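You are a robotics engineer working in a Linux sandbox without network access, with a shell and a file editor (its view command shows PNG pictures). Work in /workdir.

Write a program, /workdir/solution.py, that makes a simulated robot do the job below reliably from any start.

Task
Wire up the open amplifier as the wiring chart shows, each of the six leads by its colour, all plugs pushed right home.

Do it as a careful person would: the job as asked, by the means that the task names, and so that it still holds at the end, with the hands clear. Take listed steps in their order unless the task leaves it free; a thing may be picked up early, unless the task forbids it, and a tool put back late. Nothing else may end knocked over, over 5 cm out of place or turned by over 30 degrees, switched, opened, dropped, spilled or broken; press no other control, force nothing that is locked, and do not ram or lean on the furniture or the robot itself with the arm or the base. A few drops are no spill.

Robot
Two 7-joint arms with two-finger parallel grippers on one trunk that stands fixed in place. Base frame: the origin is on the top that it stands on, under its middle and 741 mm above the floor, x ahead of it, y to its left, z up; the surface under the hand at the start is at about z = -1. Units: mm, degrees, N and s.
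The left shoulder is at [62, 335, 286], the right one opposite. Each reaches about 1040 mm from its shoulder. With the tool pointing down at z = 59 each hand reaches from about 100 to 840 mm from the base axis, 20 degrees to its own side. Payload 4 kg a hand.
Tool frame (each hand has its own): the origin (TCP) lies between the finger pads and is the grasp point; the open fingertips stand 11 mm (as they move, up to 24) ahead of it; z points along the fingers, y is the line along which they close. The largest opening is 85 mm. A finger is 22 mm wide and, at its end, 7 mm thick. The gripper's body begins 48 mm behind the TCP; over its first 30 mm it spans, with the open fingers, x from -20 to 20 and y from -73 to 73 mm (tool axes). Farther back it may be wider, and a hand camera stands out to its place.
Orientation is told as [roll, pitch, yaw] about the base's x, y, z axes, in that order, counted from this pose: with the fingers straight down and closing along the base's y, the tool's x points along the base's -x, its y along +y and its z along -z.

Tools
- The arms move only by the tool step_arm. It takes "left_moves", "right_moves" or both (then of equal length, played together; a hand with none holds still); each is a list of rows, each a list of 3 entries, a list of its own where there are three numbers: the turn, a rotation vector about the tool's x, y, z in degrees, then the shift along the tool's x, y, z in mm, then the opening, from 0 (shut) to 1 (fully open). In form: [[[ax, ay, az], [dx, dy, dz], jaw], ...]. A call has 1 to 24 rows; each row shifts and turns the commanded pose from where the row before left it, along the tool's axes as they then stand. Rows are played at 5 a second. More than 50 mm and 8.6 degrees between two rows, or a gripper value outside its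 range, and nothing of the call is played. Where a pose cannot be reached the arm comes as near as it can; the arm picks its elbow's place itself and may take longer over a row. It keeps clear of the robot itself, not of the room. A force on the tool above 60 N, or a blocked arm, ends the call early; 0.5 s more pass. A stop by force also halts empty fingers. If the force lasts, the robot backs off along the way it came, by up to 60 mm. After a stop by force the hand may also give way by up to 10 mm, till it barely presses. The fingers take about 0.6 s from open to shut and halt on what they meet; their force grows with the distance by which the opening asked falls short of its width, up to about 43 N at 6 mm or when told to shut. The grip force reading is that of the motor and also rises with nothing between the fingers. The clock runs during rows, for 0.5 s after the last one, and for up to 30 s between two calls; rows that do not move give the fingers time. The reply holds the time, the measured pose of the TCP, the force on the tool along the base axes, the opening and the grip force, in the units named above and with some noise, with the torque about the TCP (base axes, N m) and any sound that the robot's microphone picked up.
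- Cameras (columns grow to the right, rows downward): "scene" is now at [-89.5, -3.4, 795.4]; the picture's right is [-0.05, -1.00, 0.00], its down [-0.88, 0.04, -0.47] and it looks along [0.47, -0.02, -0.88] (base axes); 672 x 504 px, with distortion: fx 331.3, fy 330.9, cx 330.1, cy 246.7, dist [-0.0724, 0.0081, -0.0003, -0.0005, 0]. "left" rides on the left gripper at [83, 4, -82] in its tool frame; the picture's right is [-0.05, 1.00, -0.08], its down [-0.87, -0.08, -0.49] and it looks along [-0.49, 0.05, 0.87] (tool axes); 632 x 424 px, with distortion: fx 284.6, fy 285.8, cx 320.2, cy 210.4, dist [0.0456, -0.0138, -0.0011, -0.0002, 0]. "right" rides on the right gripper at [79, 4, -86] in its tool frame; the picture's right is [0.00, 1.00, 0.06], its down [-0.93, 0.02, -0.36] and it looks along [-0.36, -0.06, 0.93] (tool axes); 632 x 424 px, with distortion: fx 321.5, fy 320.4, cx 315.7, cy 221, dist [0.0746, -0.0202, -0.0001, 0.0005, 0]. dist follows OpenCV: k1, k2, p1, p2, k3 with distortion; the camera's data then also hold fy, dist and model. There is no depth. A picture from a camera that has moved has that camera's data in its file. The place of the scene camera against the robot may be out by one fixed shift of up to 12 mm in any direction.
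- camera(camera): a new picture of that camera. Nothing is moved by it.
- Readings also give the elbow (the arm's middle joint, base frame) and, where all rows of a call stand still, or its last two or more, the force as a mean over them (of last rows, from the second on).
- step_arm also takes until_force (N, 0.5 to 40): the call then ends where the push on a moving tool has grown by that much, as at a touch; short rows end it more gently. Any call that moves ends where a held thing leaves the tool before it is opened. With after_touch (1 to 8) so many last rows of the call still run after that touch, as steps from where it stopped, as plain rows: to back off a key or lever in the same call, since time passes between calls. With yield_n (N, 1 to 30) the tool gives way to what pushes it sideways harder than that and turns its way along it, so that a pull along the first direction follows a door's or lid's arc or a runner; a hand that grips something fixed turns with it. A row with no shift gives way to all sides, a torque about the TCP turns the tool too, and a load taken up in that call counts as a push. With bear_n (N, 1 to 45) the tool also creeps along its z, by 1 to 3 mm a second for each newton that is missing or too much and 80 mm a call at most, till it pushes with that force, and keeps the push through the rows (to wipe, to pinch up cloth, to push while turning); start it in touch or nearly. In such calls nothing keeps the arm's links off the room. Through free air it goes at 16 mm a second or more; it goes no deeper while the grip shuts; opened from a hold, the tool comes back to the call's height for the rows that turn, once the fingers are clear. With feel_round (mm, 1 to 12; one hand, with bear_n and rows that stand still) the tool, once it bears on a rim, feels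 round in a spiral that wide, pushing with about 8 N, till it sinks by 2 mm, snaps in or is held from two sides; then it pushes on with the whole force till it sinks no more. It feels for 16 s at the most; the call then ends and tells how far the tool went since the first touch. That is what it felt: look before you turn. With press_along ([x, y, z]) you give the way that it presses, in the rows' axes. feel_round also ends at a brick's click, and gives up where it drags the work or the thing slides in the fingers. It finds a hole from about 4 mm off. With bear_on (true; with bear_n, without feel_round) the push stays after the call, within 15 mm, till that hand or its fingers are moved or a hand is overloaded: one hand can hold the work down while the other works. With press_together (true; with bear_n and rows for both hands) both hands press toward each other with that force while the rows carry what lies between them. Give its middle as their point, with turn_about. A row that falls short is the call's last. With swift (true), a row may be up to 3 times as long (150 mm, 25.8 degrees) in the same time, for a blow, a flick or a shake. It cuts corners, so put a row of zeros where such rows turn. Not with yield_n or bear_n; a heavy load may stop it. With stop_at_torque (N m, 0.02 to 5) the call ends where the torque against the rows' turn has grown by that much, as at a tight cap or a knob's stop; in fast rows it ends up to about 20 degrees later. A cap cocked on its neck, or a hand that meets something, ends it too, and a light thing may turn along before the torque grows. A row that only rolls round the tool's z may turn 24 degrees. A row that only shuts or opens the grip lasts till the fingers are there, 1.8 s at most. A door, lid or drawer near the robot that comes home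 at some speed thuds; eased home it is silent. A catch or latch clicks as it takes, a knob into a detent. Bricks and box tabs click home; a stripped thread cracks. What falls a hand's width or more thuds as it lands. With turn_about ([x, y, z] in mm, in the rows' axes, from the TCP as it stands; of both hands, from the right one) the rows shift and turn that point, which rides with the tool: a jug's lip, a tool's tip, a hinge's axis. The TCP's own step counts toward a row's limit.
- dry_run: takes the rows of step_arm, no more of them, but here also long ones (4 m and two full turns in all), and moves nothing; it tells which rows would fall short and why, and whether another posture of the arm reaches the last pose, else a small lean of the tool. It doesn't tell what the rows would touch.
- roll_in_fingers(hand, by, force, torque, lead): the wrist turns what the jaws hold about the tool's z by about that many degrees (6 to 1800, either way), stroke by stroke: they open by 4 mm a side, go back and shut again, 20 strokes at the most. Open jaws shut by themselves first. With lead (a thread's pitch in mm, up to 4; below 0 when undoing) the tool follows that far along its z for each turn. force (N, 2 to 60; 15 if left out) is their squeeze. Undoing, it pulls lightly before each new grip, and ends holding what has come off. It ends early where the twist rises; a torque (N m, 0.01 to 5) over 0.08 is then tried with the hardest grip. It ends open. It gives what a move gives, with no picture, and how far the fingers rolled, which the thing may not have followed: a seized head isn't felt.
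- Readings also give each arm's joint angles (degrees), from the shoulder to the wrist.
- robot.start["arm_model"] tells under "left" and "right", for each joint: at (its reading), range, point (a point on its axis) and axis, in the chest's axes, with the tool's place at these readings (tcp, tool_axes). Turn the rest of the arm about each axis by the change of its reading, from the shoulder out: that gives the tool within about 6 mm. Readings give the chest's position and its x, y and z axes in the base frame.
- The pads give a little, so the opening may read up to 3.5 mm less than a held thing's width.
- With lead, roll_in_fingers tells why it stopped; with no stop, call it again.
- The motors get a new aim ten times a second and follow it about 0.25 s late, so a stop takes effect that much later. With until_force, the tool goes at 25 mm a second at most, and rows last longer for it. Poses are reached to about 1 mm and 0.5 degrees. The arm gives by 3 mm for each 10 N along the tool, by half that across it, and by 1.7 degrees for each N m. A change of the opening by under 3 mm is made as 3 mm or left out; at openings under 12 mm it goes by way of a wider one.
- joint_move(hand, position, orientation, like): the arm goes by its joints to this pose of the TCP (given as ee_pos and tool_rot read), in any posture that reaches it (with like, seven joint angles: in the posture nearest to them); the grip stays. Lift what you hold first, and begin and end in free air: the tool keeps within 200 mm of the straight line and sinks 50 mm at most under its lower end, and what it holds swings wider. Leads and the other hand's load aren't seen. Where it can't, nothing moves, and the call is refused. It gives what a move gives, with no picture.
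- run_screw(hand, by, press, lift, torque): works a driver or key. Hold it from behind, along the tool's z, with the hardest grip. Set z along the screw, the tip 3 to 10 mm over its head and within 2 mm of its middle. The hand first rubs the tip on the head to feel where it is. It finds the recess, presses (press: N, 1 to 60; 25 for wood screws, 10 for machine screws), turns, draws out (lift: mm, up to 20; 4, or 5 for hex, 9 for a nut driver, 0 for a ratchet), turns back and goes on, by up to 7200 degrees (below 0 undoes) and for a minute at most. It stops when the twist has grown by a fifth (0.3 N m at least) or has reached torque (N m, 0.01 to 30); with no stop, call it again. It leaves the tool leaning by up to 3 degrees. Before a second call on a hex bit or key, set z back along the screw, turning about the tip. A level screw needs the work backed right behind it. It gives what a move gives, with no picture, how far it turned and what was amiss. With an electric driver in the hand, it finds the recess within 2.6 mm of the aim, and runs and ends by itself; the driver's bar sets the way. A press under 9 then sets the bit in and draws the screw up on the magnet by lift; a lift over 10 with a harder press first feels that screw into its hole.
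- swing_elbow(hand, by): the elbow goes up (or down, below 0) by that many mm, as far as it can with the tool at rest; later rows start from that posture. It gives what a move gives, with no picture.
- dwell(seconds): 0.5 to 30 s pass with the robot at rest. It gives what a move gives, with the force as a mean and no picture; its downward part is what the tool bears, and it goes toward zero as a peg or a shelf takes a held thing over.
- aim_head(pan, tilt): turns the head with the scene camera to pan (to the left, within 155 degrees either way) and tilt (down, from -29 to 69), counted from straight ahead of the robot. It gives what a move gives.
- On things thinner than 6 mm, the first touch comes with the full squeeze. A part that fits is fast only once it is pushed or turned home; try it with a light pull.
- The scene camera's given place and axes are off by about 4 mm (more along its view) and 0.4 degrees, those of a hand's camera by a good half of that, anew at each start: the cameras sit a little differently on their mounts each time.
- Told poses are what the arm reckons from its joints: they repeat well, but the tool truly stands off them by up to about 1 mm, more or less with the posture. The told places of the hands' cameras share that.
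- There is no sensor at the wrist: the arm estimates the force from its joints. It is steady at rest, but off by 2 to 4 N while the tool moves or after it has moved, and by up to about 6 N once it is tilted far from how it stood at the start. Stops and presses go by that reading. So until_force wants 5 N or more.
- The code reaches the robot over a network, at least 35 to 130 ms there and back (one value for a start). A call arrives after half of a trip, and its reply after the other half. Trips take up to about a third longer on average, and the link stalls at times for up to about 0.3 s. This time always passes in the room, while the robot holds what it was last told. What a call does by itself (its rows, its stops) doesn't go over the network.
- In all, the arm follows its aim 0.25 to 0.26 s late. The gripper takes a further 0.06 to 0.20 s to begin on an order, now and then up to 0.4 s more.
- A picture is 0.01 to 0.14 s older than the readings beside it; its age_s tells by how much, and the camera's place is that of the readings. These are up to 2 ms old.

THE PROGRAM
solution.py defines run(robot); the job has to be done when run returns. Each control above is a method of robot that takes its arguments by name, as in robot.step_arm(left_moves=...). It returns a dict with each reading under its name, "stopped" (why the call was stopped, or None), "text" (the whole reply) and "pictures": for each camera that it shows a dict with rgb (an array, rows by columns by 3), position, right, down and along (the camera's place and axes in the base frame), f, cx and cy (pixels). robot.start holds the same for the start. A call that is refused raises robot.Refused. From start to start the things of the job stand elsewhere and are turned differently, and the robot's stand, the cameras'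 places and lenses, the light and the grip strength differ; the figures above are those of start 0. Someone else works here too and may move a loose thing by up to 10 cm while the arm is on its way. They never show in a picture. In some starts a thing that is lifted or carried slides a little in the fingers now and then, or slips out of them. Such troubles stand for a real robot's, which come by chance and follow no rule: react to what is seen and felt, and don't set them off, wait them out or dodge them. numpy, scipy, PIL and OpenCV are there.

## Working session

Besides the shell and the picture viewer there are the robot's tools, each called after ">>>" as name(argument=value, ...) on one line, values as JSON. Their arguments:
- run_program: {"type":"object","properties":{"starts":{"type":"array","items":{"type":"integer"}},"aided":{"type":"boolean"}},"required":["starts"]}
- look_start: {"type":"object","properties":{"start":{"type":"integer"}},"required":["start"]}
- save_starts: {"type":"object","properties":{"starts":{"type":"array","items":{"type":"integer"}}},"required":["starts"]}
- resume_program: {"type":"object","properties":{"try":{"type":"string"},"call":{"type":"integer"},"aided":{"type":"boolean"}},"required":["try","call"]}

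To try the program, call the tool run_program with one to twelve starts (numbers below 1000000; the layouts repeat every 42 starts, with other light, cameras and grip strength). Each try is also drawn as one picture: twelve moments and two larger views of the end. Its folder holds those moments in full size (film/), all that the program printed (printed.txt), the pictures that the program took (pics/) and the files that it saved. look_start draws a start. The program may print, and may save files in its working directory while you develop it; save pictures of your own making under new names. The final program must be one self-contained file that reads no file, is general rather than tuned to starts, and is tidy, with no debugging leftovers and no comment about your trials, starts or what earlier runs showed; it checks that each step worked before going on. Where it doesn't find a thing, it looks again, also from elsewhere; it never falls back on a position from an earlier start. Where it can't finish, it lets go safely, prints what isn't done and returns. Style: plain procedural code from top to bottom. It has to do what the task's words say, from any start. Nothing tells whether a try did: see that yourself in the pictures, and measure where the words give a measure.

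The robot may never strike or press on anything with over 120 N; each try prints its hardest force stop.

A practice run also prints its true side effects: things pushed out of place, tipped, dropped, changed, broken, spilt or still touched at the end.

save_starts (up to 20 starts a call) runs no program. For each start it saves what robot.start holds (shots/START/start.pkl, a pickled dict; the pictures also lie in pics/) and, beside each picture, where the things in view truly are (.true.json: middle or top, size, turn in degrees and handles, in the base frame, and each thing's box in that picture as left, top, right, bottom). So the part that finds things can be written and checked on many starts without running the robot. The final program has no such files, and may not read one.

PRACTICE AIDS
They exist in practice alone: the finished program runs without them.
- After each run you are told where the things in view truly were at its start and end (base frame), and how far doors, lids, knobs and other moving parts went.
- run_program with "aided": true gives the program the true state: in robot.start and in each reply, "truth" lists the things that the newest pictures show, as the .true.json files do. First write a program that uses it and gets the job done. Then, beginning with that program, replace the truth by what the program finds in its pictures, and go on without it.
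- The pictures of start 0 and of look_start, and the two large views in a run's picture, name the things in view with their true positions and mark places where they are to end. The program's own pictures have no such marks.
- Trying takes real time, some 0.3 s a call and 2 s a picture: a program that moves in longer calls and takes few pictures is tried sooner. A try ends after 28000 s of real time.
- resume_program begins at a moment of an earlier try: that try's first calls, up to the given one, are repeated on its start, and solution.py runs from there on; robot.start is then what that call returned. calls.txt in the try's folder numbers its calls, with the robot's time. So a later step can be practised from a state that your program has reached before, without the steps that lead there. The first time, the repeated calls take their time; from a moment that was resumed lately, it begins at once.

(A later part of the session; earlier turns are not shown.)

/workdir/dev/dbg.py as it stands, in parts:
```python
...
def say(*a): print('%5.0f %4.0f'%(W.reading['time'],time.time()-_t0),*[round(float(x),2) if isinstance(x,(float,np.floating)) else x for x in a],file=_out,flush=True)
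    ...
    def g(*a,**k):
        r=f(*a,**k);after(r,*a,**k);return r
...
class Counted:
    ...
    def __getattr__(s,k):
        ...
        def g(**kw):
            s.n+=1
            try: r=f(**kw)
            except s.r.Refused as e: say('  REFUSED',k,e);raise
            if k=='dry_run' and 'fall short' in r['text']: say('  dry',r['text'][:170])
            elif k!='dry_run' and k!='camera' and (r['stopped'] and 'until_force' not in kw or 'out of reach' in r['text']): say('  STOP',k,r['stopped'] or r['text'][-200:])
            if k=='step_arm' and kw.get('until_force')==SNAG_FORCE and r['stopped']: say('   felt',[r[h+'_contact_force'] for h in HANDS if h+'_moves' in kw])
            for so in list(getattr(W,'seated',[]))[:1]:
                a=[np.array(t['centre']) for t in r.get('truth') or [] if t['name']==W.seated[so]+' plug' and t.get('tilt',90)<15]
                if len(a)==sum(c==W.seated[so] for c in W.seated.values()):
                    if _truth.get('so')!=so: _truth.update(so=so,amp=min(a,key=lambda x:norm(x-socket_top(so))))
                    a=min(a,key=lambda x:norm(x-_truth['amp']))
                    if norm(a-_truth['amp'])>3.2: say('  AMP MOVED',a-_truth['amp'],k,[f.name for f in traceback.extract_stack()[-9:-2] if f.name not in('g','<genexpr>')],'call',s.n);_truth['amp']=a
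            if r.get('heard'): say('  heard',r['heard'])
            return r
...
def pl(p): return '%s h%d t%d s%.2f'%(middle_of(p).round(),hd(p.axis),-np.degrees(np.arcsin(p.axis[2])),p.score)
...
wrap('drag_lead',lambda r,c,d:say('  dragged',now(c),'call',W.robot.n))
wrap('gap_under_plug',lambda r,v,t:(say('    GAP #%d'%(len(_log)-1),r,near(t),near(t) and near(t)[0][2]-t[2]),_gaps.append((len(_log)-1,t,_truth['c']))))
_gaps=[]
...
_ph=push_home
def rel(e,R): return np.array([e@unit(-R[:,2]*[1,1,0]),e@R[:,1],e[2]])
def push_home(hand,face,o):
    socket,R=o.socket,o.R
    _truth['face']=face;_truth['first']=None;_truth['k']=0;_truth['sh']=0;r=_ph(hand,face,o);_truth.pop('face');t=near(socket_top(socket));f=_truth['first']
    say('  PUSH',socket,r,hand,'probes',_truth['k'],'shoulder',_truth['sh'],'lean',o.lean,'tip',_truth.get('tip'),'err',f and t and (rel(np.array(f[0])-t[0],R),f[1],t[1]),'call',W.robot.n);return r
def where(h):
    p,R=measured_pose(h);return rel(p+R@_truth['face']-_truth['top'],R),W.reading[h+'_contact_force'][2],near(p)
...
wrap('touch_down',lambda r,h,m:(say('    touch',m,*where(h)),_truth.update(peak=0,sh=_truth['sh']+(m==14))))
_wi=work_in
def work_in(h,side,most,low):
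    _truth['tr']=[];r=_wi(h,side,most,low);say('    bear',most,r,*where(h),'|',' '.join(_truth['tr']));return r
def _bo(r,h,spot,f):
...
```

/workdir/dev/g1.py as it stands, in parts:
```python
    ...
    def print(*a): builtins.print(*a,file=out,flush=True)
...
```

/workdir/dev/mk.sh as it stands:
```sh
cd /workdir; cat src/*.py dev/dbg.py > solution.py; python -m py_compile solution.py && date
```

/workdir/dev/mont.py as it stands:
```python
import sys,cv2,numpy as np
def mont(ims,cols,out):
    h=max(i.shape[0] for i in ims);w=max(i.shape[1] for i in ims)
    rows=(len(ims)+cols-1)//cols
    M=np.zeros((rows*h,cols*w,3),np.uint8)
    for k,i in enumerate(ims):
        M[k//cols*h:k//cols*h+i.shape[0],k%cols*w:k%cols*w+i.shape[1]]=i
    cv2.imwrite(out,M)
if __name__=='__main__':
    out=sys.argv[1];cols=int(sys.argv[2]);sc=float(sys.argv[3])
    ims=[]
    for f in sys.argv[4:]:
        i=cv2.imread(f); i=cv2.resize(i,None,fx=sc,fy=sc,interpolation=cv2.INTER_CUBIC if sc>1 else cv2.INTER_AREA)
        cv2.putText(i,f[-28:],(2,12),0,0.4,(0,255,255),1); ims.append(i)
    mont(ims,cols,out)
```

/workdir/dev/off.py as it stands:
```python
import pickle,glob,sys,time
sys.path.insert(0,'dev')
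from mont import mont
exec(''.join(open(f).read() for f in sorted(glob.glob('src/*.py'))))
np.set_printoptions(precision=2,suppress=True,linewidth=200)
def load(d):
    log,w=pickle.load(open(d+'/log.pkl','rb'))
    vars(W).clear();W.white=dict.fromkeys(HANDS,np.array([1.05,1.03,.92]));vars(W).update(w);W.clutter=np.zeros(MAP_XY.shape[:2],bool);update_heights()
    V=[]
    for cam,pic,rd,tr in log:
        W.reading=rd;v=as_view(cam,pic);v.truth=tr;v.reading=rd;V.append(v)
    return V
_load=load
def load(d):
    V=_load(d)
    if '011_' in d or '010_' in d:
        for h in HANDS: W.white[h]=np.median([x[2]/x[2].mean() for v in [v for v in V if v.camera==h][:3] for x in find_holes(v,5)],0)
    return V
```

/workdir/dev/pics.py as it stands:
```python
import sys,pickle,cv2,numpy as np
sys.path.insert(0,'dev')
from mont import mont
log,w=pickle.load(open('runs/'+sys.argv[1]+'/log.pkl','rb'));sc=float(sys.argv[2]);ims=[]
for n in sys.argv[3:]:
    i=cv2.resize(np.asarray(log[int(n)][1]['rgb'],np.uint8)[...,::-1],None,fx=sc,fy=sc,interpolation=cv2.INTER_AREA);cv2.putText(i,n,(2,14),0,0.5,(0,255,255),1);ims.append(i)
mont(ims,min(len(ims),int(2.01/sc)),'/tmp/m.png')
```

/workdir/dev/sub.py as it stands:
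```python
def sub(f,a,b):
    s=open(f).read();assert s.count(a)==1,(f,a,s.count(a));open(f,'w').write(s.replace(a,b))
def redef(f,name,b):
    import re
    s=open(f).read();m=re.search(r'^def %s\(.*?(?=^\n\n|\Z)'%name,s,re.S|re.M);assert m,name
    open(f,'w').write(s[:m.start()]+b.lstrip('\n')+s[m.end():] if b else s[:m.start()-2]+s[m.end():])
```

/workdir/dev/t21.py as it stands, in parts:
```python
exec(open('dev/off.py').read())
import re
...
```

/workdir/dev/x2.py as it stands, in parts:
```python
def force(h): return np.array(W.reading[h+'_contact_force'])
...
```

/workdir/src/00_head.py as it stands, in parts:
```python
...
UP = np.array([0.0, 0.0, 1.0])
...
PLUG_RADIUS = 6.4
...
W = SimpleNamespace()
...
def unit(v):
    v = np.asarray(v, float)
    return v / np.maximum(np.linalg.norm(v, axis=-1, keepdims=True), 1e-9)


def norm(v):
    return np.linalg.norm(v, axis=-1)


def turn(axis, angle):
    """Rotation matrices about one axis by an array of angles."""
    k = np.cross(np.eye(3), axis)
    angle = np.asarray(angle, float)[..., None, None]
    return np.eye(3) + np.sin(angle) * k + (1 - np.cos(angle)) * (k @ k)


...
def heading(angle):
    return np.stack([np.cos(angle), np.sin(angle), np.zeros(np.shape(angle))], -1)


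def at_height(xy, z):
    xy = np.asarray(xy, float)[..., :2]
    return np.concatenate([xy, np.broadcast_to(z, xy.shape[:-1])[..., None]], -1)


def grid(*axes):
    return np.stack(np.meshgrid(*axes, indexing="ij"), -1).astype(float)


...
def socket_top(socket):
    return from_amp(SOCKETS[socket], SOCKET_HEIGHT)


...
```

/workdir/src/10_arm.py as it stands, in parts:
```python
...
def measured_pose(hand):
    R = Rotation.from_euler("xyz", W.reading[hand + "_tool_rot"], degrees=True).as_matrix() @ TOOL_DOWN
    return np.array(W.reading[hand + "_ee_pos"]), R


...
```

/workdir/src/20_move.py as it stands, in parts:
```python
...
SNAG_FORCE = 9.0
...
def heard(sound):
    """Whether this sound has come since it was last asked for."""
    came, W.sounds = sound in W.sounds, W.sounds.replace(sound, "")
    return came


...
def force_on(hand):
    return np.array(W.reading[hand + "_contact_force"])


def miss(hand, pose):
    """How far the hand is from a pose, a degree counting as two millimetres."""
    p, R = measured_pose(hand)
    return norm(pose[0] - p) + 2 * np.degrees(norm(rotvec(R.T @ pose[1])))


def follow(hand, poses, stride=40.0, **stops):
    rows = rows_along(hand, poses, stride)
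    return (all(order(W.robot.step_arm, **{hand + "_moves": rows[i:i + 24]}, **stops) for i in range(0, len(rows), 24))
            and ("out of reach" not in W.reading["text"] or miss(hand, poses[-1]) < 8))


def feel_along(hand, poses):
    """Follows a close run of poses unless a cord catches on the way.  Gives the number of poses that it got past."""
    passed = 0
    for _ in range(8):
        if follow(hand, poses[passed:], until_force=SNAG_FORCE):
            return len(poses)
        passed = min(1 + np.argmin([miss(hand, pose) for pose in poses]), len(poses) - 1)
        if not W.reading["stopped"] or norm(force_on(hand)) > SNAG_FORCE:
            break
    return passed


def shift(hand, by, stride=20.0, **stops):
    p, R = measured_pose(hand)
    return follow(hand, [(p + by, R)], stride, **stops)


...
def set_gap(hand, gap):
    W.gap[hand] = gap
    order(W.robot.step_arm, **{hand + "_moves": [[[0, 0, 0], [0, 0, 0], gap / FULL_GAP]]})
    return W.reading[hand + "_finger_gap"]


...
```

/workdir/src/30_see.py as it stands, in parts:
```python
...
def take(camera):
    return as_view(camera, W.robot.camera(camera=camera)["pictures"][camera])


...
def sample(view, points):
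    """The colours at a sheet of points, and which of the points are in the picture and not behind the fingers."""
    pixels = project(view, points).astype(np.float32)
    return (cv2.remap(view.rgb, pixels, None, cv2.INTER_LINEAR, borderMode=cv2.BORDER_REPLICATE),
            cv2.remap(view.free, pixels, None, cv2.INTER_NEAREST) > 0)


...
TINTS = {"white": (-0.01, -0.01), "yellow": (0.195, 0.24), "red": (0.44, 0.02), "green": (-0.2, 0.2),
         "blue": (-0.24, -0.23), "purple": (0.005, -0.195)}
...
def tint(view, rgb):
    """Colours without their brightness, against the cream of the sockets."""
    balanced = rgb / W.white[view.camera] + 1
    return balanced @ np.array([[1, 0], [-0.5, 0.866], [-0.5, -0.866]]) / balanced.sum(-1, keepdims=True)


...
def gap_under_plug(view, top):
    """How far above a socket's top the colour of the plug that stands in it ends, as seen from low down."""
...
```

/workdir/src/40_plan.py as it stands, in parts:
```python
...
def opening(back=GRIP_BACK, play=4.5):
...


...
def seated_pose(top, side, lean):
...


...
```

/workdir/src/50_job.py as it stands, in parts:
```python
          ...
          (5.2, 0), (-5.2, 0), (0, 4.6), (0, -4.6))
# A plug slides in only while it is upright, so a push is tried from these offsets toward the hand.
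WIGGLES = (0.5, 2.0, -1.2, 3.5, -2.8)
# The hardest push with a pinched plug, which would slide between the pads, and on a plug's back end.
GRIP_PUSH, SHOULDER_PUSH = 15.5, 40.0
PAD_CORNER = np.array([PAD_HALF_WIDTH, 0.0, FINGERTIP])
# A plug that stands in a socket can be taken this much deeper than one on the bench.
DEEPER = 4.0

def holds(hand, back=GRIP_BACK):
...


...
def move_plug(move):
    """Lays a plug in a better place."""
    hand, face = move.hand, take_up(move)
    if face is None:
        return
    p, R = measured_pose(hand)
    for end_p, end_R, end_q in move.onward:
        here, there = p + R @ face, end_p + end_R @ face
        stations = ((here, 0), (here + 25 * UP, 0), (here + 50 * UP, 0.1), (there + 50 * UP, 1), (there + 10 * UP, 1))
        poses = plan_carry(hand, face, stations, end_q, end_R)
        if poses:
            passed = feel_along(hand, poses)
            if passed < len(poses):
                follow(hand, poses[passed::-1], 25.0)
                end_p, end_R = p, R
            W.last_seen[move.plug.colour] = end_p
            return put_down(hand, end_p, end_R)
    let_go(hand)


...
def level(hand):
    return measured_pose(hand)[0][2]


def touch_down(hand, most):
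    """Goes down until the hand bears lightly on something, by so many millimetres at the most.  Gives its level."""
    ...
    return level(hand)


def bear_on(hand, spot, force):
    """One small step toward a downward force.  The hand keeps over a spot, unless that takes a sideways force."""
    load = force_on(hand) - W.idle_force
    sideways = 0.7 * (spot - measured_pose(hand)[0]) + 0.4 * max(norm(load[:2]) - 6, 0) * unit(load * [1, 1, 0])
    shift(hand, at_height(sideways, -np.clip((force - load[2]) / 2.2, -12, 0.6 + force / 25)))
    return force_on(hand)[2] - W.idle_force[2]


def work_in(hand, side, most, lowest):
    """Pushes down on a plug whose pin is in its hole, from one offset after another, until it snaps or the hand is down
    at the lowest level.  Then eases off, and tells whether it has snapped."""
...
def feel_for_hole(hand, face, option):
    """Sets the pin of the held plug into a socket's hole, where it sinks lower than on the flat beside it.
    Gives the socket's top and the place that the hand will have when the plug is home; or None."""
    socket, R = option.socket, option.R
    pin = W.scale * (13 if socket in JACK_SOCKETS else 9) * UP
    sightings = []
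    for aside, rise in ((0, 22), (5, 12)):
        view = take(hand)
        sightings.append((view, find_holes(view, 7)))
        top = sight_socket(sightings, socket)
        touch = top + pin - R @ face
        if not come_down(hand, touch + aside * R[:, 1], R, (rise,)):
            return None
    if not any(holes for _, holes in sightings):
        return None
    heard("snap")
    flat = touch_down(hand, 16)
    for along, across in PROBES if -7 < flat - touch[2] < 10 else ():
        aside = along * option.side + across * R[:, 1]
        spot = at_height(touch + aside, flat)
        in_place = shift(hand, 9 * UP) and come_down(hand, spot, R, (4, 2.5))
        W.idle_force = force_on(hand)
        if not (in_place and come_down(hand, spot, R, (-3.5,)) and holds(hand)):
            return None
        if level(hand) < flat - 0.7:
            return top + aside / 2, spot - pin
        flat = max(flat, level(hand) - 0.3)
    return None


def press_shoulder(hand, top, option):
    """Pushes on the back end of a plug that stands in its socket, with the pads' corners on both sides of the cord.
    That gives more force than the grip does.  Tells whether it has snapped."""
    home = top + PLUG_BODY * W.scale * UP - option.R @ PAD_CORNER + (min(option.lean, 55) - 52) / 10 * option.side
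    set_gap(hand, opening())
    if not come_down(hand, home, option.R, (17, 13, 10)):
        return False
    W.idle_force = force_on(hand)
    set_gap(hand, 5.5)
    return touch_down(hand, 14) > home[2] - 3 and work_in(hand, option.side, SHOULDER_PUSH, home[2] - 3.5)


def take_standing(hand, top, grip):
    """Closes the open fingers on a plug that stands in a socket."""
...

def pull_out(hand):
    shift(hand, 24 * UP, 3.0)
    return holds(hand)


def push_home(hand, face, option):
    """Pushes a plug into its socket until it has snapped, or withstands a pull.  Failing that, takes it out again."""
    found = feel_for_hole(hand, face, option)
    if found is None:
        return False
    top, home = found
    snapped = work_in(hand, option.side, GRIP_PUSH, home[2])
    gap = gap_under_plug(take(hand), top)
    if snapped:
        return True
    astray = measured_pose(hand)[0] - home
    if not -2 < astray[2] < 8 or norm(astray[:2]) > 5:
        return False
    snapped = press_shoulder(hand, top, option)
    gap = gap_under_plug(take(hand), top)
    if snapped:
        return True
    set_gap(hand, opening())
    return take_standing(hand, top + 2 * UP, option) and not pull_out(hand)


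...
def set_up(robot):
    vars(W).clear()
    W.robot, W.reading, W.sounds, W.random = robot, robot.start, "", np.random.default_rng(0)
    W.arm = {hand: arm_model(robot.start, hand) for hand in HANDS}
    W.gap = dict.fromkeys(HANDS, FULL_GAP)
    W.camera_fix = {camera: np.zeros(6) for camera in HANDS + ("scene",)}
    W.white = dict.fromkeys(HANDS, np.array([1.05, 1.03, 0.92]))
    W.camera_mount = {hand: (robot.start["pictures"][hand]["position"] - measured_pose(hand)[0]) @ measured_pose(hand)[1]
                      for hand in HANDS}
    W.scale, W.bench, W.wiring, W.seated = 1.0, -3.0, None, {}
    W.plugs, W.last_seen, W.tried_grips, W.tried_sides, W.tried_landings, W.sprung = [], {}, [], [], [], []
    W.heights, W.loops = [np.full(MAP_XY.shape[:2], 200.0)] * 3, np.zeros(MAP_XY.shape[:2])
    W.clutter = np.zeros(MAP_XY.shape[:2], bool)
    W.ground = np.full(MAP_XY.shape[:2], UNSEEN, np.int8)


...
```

```bash
cd /workdir && grep -h -B1 "bear 40.0 True" runs/025*/log.txt | grep -v "heard\|--" | cut -c1-6,12- | cut -c1-330; echo; awk '$1>=590 && $1<=690' runs/025_start92/log.txt | grep "bear\|touch\|probe"| cut -c1-6,12- | cut -c1-1100; python dev/pics.py 025_start92 0.66 48 49 50 57 58 59
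```

```text
  429     bear 40.0 True [-9.2 -0.2 18.1] 1.6 ([324.0, -5.0, 56.0], 4) | -11.0,22.0,9,6 -11.0,22.0,13,6 -10.8,22.1,17,6 -11.0,21.5,22,6 -9.4,19.1,20,4! -9.3,18.1,23,4 -9.2,18.1,23,4 -9.3,18.1,25,4 -9.2,18.0,2,4 -9.2,18.1,0,4
  657     bear 40.0 True [-7.4 -0.4 20. ] -0.6 ([279.0, -3.0, 53.0], 1) | -8.7,24.7,9,3 -8.6,24.6,14,3 -8.7,24.4,18,3 -8.6,23.9,22,3 -7.4,20.0,18,1! -7.4,20.0,22,1 -7.3,20.0,24,1 -7.3,20.0,26,1 -7.3,20.0,0,1 -7.4,20.0,0,1
 1110     bear 40.0 True [-6.4  0.3 23.6] -0.7 ([305.0, 166.0, 53.0], 0) | -8.4,28.2,6,2 -8.4,28.2,11,2 -8.5,28.1,15,3 -8.6,28.1,18,3 -8.6,28.0,21,3 -7.7,23.8,20,1! -7.8,23.8,23,1 -7.7,23.7,24,1 -7.7,23.7,24,1 -7.6,23.6,6,1 -6.4,23.6,0,0
 1641     bear 40.0 True [-9.4  0.1 19.1] 2.8 ([375.0, -94.0, 56.0], 1) | -10.7,22.5,8,1 -10.5,22.5,12,1 -10.5,22.5,16,1 -10.4,22.5,21,1 -9.3,19.1,17,1! -9.3,19.0,20,1 -9.1,19.1,24,1 -9.1,19.0,24,1 -9.2,19.1,3,1 -9.4,19.1,0,1
  408     bear 40.0 True [-3.3  0.1 17.2] 3.5 ([286.0, 390.0, 57.0], 3) | -9.3,26.0,5,8 -9.3,25.1,7,8 -9.5,24.9,9,8 -9.6,24.8,11,8 -9.9,24.6,14,9 -9.9,24.5,16,9 -9.9,24.5,19,9 -10.0,24.5,21,9 -9.9,24.5,23,9 -9.4,24.1,25,9 -9.4,24.1,28,9 -9.4,24.0,31,9 -9.4,24.0,33,9 -9.3,24.0,35,8 -9.4,24.0,38,8 -9.3,23.9,39,8 -9.3,23.9,40,8 -3.

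  593     touch 16 [0.3 4.3 8.3] 5.5 ([342.0, 414.0, 67.0], 1)
  596     probe [-1.3 -0.4  7.4] 1.9 ([345.0, 417.0, 66.0], 1)
  642     bear 15.5 False [-4.7 -0.3  1.3] 3.7 ([344.0, 419.0, 61.0], 10) | -1.3,7.4,3,1 -1.3,7.4,5,1 -1.3,7.4,6,1 -1.3,7.3,7,1 -1.2,7.3,9,0 -0.8,7.0,10,0 -1.1,7.0,10,0 -1.1,7.0,11,0 -1.2,7.0,13,0 -1.3,7.0,14,0 -1.3,7.0,16,0 -0.3,5.3,7,1 -0.2,5.3,5,1 -0.2,5.3,5,0 -0.1,5.2,6,0 -0.1,5.2,7,0 -0.1,5.3,8,0 -0.1,5.2,9,1 -0.2,3.5,9,1 -0.2,3.4,10,1 -0.1,3.5,11,1 -0.1,3.4,12,1 -0.2,2.8,14,1 -0.2,2.7,14,1 -0.2,2.5,15,1 -0.1,2.3,16,2 -0.2,2.3,11,1 -0.2,2.3,9,1 -0.2,2.2,7,2 -0.3,2.2,9,2 -1.6,2.2,10,4 -2.4,1.9,10,5 -2.6,1.8,11,6 -3.3,1.8,12,7 -3.4,1.8,14,7 -3.6,1.8,14,7 -3.6,1.8,15,7 -3.4,1.8,7,7 -1.8,1.7,7,3 0.5,1.9,5,2 0.5,1.9,6,2 0.6,1.9,8,2 0.7,1.9,9,2 1.0,1.9,11,3 1.2,1.9,11,3 1.2,1.9,12,3 1.2,1.8,14,3 1.2,1.8,15,4 1.2,1.7,13,3 1.1,1.7,10,3 -0.7,1.8,7,2 -1.6,1.8,8,4 -2.1,1.7,9,5 -3.4,1.5,11,7 -3.6,1.5,12,8 -3.7,1.5,13,8 -3.8,1.4,13,8 -3.9,1.5,14,8 -4.6,1.2,16,10 -4.7,1.2,7,10 -4.7,1.3,4,10
  650     touch 14 [-10.   -1.   22.7] 3.2 ([344.0, 419.0, 61.0], 11)
  679     bear 40.0 False [-8.7 -0.1 19.2] 11.0 ([342.0, 420.0, 61.0], 17) | -10.0,22.6,5,11 -10.0,22.4,7,11 -9.7,21.7,8,11 -9.9,21.5,11,11 -9.7,20.9,12,11 -9.6,20.7,13,11 -9.8,20.5,16,12 -9.5,20.4,17,12 -9.5,20.3,20,12 -9.5,20.3,23,12 -9.0,19.6,24,12 -9.0,19.7,26,12 -9.0,19.6,28,12 -9.1,19.6,30,12 -8.8,19.6,32,12 -8.7,19.6,34,12 -8.6,19.5,37,12 -8.5,20.7,1,15 -9.2,20.4,4,17 -9.4,20.3,7,17 -9.4,20.3,6,17 -9.3,20.4,4,17 -9.3,20.4,4,17 -9.4,20.3,6,17 -9.4,20.3,8,17 -9.6,20.2,10,17 -9.6,20.3,12,17 -9.8,20.2,14,17 -9.9,20.2,16,17 -9.8,20.1,18,17 -9.8,20.0,20,17 -9.8,19.8,21,17 -9.7,19.7,23,17 -9.7,19.8,25,17 -10.0,19.8,28,17 -9.6,19.4,29,17 -9.5,19.1,17,17 -8.7,19.2,11,17
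  685   PUSH 9 False right probes 1 shoulder 1 lean 45.0 tip 11.19 err (array([  3.1,   0.6, -19. ]), 1, 9) call 443
```

View /tmp/m.png

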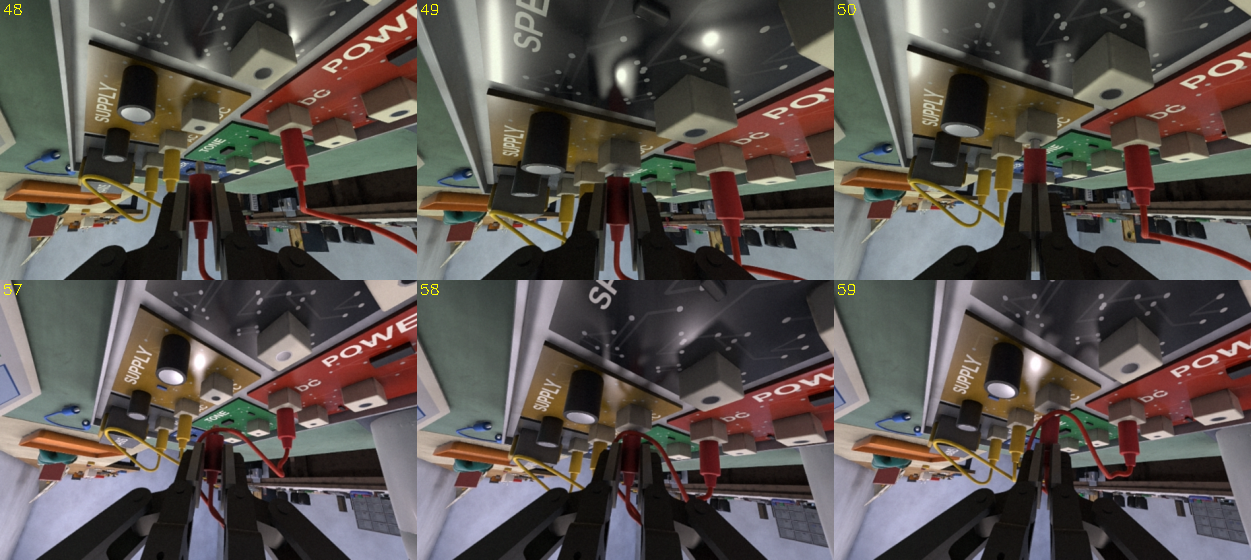

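```bash
cd /workdir && grep -h "bear 40.0 True" runs/025_start92/log.txt | cut -c330-900; cat > dev/gaps.py <<'E'
exec(open('dev/off.py').read())
def patches(ds,only=None):
    for d in ds:
        V=load(d)
        for i,top,c in W.gaps:
            if only is None or only(d,i,c): yield d,i,V[i],top,c
def draw(d,i,v,top,c,txt=''):
    tw=unit((v.place-top)*[1,1,0]);g=grid(np.arange(22,-10,-0.25),np.arange(-15,15,0.25))
    im=sample(v,top+PLUG_RADIUS*W.scale*tw+g@[UP,np.cross(UP,tw)])[0].astype(np.uint8)[...,::-1].copy()
    gap=gap_under_plug(v,top)
    im[88,:8]=(0,255,255);im[int(np.clip((22-gap)*4,0,127)),-8:]=(0,255,0)
    cv2.putText(im,'%s:%d %.1f%s'%(d[-2:],i,gap,txt),(1,10),0,0.38,(0,255,255),1);return im
if len(sys.argv)>1: mont([draw(*a) for a in patches(sys.argv[1:])],11,'/tmp/m.png')
E
python dev/gaps.py runs/025*
```

```text
,8 -3.6,17.0,19,3! -3.5,17.0,12,3! -3.4,17.1,8,3! -3.5,17.1,11,4! -3.6,17.2,13,4 -3.5,17.1,13,3 -3.5,17.2,15,3 -3.4,17.2,7,3 -3.3,17.2,4,3
```

View /tmp/m.png

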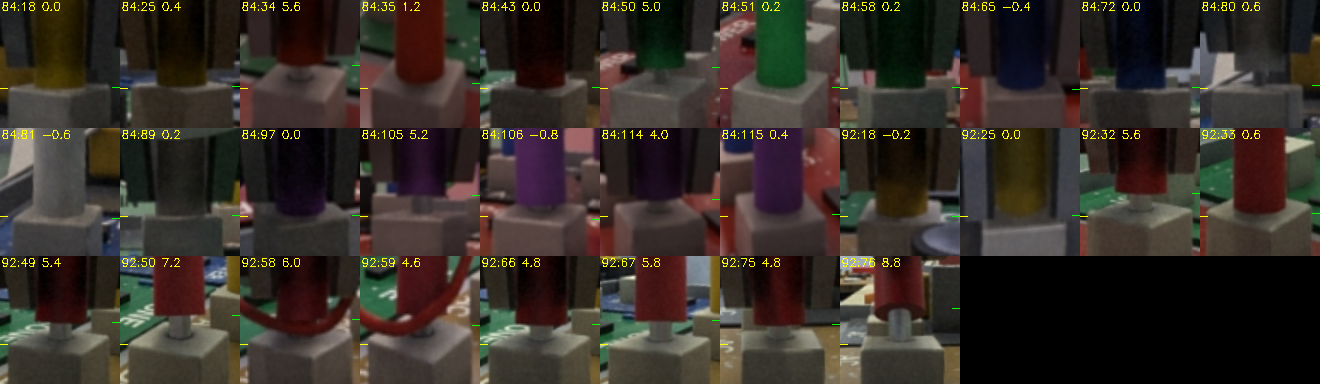

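```bash
cd /workdir && awk '$1>=1345' runs/025_start92/log.txt | grep -v felt | head -9 | cut -c1-260; grep -c felt runs/025*/log.txt; python - <<'E'
import sys;sys.argv=['x']
exec(open('dev/gaps.py').read())
import matplotlib;matplotlib.use('Agg');import matplotlib.pyplot as pl
P=list(patches(['runs/025_start84'],lambda d,i,c:i in(18,35,43,50,80,81,89,105,106,114)))
print(seated_pose(socket_top(4),heading(0.),45))
f,ax=pl.subplots(2,5,figsize=(15,5))
for a,(d,i,v,top,c) in zip(ax.ravel(),P):
    tw=unit((v.place-top)*[1,1,0]);h=np.arange(14,-4,-.2)
    for ang,ls in(([-.2,0,.2],'-'),([-.85,-.7,.7,.85],':')):
        col=np.log(sample(v,top+PLUG_RADIUS*W.scale*turn(UP,ang)@tw+h[:,None,None]*UP)[0].mean(1)+10)
        for k in range(3): a.plot(h,col[:,k],'rgb'[k]+ls)
    a.set_title('%d %s'%(i,c));a.grid()
pl.tight_layout();pl.savefig('/tmp/m.png',dpi=85)
E
```

```text
 1345 1942   pick None
 1345 1942   move None
 1345 1945   PULL ('right', 4, np.float64(45.0), np.float64(26.180631755825488))
 1345 1945 find red pull #79 [] [([308.0, 413.0, 36.0], 76), ([286.0, 390.0, 57.0], 1)]
 1359 1953     sight #80 [ 0.8  0.3 -0.2] [0, 2, 3, 6, 9, 10]
 1364 1961   take_standing True 14.1
 1364 1961   route sock 4 side -50 way (-108, 259) [ 55.  67.   0.  54. -53.  59. -76.] 12.0 rank 0/12
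 1366 1967   pull_out True 14.1
 1376 1988   SNAG ['replug', 'deliver'] 1 35 [2.2 0.7 0.8] [289.3 372.9  77.9] stopped in row 1 (right hand): the force on the tool changed by as much as was asked; the commanded pose now lies on the row's line, as far along as the tool got call 1060
runs/025_start84/log.txt:0
runs/025_start92/log.txt:8Traceback (most recent call last):
  File "<stdin>", line 3, in <module>
ModuleNotFoundError: No module named 'matplotlib'
```

View /tmp/m.png

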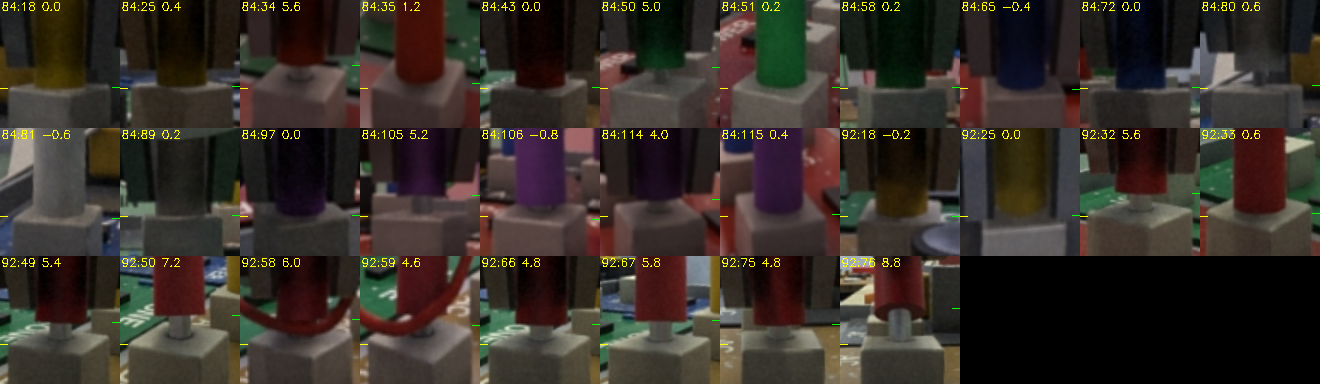

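```bash
cd /workdir && python - <<'E'
exec(open('dev/sub.py').read())
redef('src/20_move.py','feel_along','''
def feel_along(hand, poses):
    """Follows a close run of poses, unless a force stops it twice in one place.  Gives the number of poses passed."""
    passed, stops = 0, []
    while not follow(hand, poses[passed:], until_force=SNAG_FORCE + 2 * len(stops)):
        passed = min(1 + int(np.argmin([miss(hand, pose) for pose in poses])), len(poses) - 1)
        if not W.reading["stopped"] or len(stops) > 2 or any(miss(hand, stop) < 20 for stop in stops):
            return passed
        stops.append(measured_pose(hand))
    return len(poses)
''')
f='src/50_job.py'
sub(f,'''# A plug slides in only while it is upright, so a push is tried from these offsets toward the hand.
WIGGLES = (0.5, 2.0, -1.2, 3.5, -2.8)
# The hardest push with a pinched plug, which would slide between the pads, and on a plug's back end.
GRIP_PUSH, SHOULDER_PUSH = 15.5, 40.0
''','''# The hardest push with a pinched plug, which would slide between the pads, and on a plug's back end.
GRIP_PUSH, SHOULDER_PUSH = 16.0, 35.0
# A plug that leans in its hole jams, so a push on its back end is tried from these offsets toward the hand.
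WIGGLES = (0.0, 3.5, -3.0)
''')
redef(f,'bear_on','''
def bear_on(hand, spot, force):
    """One small step toward a downward force.  The hand keeps over a spot, unless that takes a great sideways force.
    Gives the force reached."""
    load = force_on(hand) - W.idle_force
    strain = max(norm(load[:2]) - 6 - load[2] / 4, 0) * unit(load[:2])
    sideways = 0.7 * (spot - measured_pose(hand)[0])[:2] + 0.4 * strain
    moved = shift(hand, at_height(sideways, -np.clip((force - load[2]) / 2.2, -12, 0.9 + force / 25)))
    return force_on(hand)[2] - W.idle_force[2] if moved else force
''')
redef(f,'work_in','''
def bear_down(hand, spot, most, lowest):
    """Pushes down until a force or a level is reached, or a snap has come."""
    for _ in range(24):
        if "snap" in W.sounds or level(hand) < lowest or bear_on(hand, spot, most + 3) > most:
            break


def ease_off(hand, spot, force=0.0):
    for _ in range(5):
        if bear_on(hand, spot, force) < force + 4 and norm((spot - measured_pose(hand)[0])[:2]) < 1.2:
            break


def press(hand, most, lowest, offsets=(0.0,)):
    """Pushes on a plug whose pin is in its hole, from one offset after another.  Follows a snap up with a firm push.
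    Then eases off, and tells whether it has snapped."""
    start = measured_pose(hand)[0]
    for offset in offsets:
        if np.any(offset) and "snap" not in W.sounds and level(hand) > lowest:
            ease_off(hand, start + offset, 12)
        bear_down(hand, start + offset, most, lowest)
    snapped = heard("snap")
    if snapped:
        bear_down(hand, measured_pose(hand)[0], min(most - 2, 24), lowest - 3)
    ease_off(hand, measured_pose(hand)[0])
    return snapped or heard("snap")
''')
sub(f,'''        if level(hand) < flat - 0.7:
            return top + aside / 2, spot - pin
''','''        if level(hand) < flat - 0.7:
            bear_down(hand, spot, 12, flat - 2.8)
        if level(hand) < flat - 2.8:
            return top + aside / 2, spot - pin
''')
sub(f,'''    return touch_down(hand, 14) > home[2] - 3 and work_in(hand, option.side, SHOULDER_PUSH, home[2] - 3.5)
''','''    return touch_down(hand, 14) > home[2] - 3 and press(hand, SHOULDER_PUSH, home[2] - 3.5, np.outer(WIGGLES, option.side))
''')
redef(f,'pull_out','''
def pull_out(hand):
    """Draws a plug up out of its socket, and tells whether it is still in the fingers."""
    clear = level(hand) + 24
    for _ in range(3):
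        if level(hand) < clear - 6:
            shift(hand, (clear - level(hand)) * UP, 3.0)
    return holds(hand)
''')
sub(f,"work_in(hand, option.side, GRIP_PUSH, home[2])","press(hand, GRIP_PUSH, home[2])")
s=open('dev/dbg.py').read()
s=s.replace("_wi=work_in\ndef work_in(h,side,most,low):\n    _truth['tr']=[];r=_wi(h,side,most,low);say('    bear',most,r,*where(h),'|',' '.join(_truth['tr']));return r",
"_wi=press;_truth['tr']=[]\ndef press(h,most,*a):\n    r=_wi(h,most,*a);say('    bear',most,r,*where(h),'|',' '.join(_truth['tr']));_truth['tr']=[];return r")
s=s.replace("if len(a)==sum(c==W.seated[so] for c in W.seated.values()):","if a and min(norm(x-_truth.get('amp',x)) for x in a)<40 or len(a)==2 or _truth.get('so')!=so and a:")
open('dev/dbg.py','w').write(s)
E
sh dev/mk.sh; cat > dev/prof.py <<'E'
def prof(d,i,v,top,c):
    im=np.full((200,260,3),255,np.uint8);tw=unit((v.place-top)*[1,1,0]);h=np.arange(14,-4,-.2)
    for x in range(-4,14,2): cv2.line(im,(int((x+4)*14),0),(int((x+4)*14),200),(0,0,0) if x==0 else (220,220,220))
    for ang,t in(([-.2,0,.2],2),([-.85,-.7,.7,.85],1)):
        col=np.log(sample(v,top+PLUG_RADIUS*W.scale*turn(UP,ang)@tw+h[:,None,None]*UP)[0].mean(1)+10)
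        for k in range(3): cv2.polylines(im,[np.c_[(h+4)*14,200-(col[:,k]-2.3)*65].astype(np.int32)],False,tuple(200*int(j==2-k) for j in range(3)),t)
    cv2.putText(im,'%s %d %s'%(d[-2:],i,c),(100,12),0,.45,(0,0,0));return im
E
python - <<'E'
import sys;sys.argv=['x']
exec(open('dev/gaps.py').read());exec(open('dev/prof.py').read())
mont([prof(*a) for a in patches(['runs/025_start84'],lambda d,i,c:i in(18,35,43,50,80,81,89,105,106,114))],5,'/tmp/m.png')
E
```

```text
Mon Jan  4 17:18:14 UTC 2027
```

View /tmp/m.png

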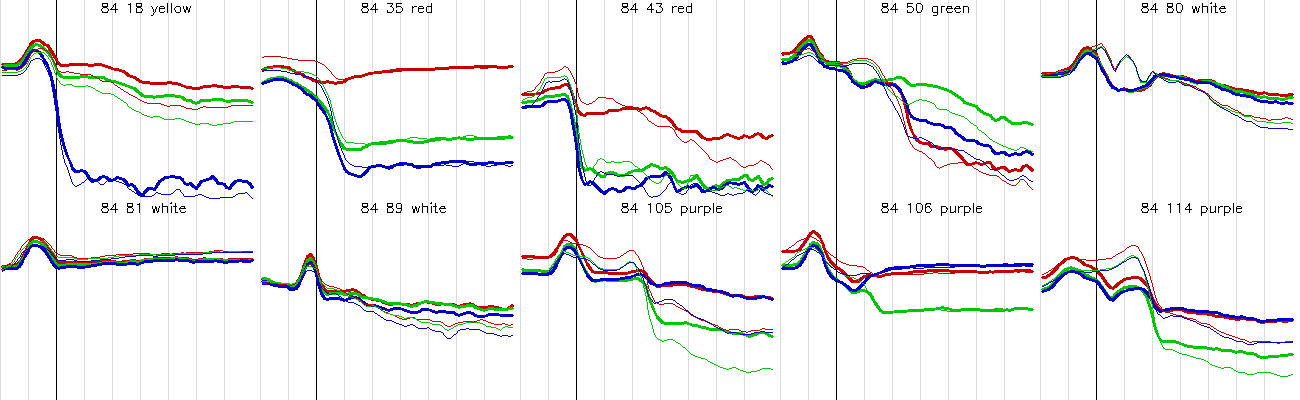

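```bash
cd /workdir && python - <<'E'
exec(open('dev/sub.py').read())
redef('src/30_see.py','gap_under_plug','''
def gap_under_plug(view, colour, top):
    """How far above a socket's top the plug that stands in it ends, as seen from low down.
    Below that its pin shows, which is greyer than a coloured plug and darker than a white one."""
    toward = unit((view.place - top) * [1, 1, 0])
    heights = np.arange(10, -1.7, -0.2)
    front = top + PLUG_RADIUS * W.scale * turn(UP, np.linspace(-0.25, 0.25, 7)) @ toward + heights[:, None, None] * UP
    rgb = sample(view, front)[0].mean(1) + 10
    own = np.log(rgb.mean(1)) if colour == "white" else 3 * tint(view, rgb) @ unit(TINTS[colour])
    falls = own[:-6] - own[6:]
    return heights[3 + falls.argmax()] if falls.max() > 0.1 else 0.0
''')
f='src/50_job.py'
redef(f,'push_home','''
def push_home(hand, colour, face, option):
    """Pushes a plug into its socket until it has snapped and no gap shows under it.  Failing that, takes it out again."""
    found = feel_for_hole(hand, face, option)
    if found is None:
        return False
    top, home = found
    snapped = press(hand, GRIP_PUSH, home[2])
    if snapped and gap_under_plug(take(hand), colour, top) < WIDEST_GAP:
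        return True
    astray = measured_pose(hand)[0] - home
    if not snapped and (astray[2] < -2 or norm(astray[:2]) > 4):
        return False
    snapped |= press_shoulder(hand, top, option, WIGGLES[:1] if snapped else WIGGLES)
    if snapped:
        W.pressed_twice.append(option.socket)
        if gap_under_plug(take(hand), colour, top) < WIDEST_GAP or W.pressed_twice.count(option.socket) > 3:
            return True
    set_gap(hand, opening())
    return take_standing(hand, top + 2 * UP, option) and not pull_out(hand)
''')
sub(f,"def press_shoulder(hand, top, option):","def press_shoulder(hand, top, option, wiggles):")
sub(f,"np.outer(WIGGLES,","np.outer(wiggles,")
sub(f,"push_home(hand, face, option):","push_home(hand, colour, face, option):")
sub(f,"PAD_CORNER =","WIDEST_GAP = 1.6\nPAD_CORNER =")
sub(f,"W.sprung = ","W.pressed_twice = ")
s=open('dev/dbg.py').read()
s=s.replace("def push_home(hand,face,o)","def push_home(hand,c,face,o)").replace("_ph(hand,face,o)","_ph(hand,c,face,o)").replace("lambda r,v,t:(say('    GAP","lambda r,v,c,t:(say('    GAP")
open('dev/dbg.py','w').write(s)
sub('dev/gaps.py','gap_under_plug(v,top)','gap_under_plug(v,c,top)')
E
python - <<'E'
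import sys;sys.argv=['x']
exec(open('dev/gaps.py').read())
print(' '.join('%d:%.1f'%(i,gap_under_plug(v,c,t)) for d,i,v,t,c in patches(glob.glob('runs/025*'))))
E
sh dev/mk.sh
```

```text
18:0.2 25:0.6 34:5.6 35:1.4 43:0.0 50:5.0 51:0.2 58:0.4 65:-0.2 72:0.0 80:-1.0 81:0.0 89:-1.0 97:0.0 105:5.4 106:2.6 114:4.0 115:0.6 18:0.0 25:0.2 32:5.6 33:0.8 49:5.4 50:7.2 58:2.4 59:4.4 66:4.8 67:6.0 75:4.8 76:9.2
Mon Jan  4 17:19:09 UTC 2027
```

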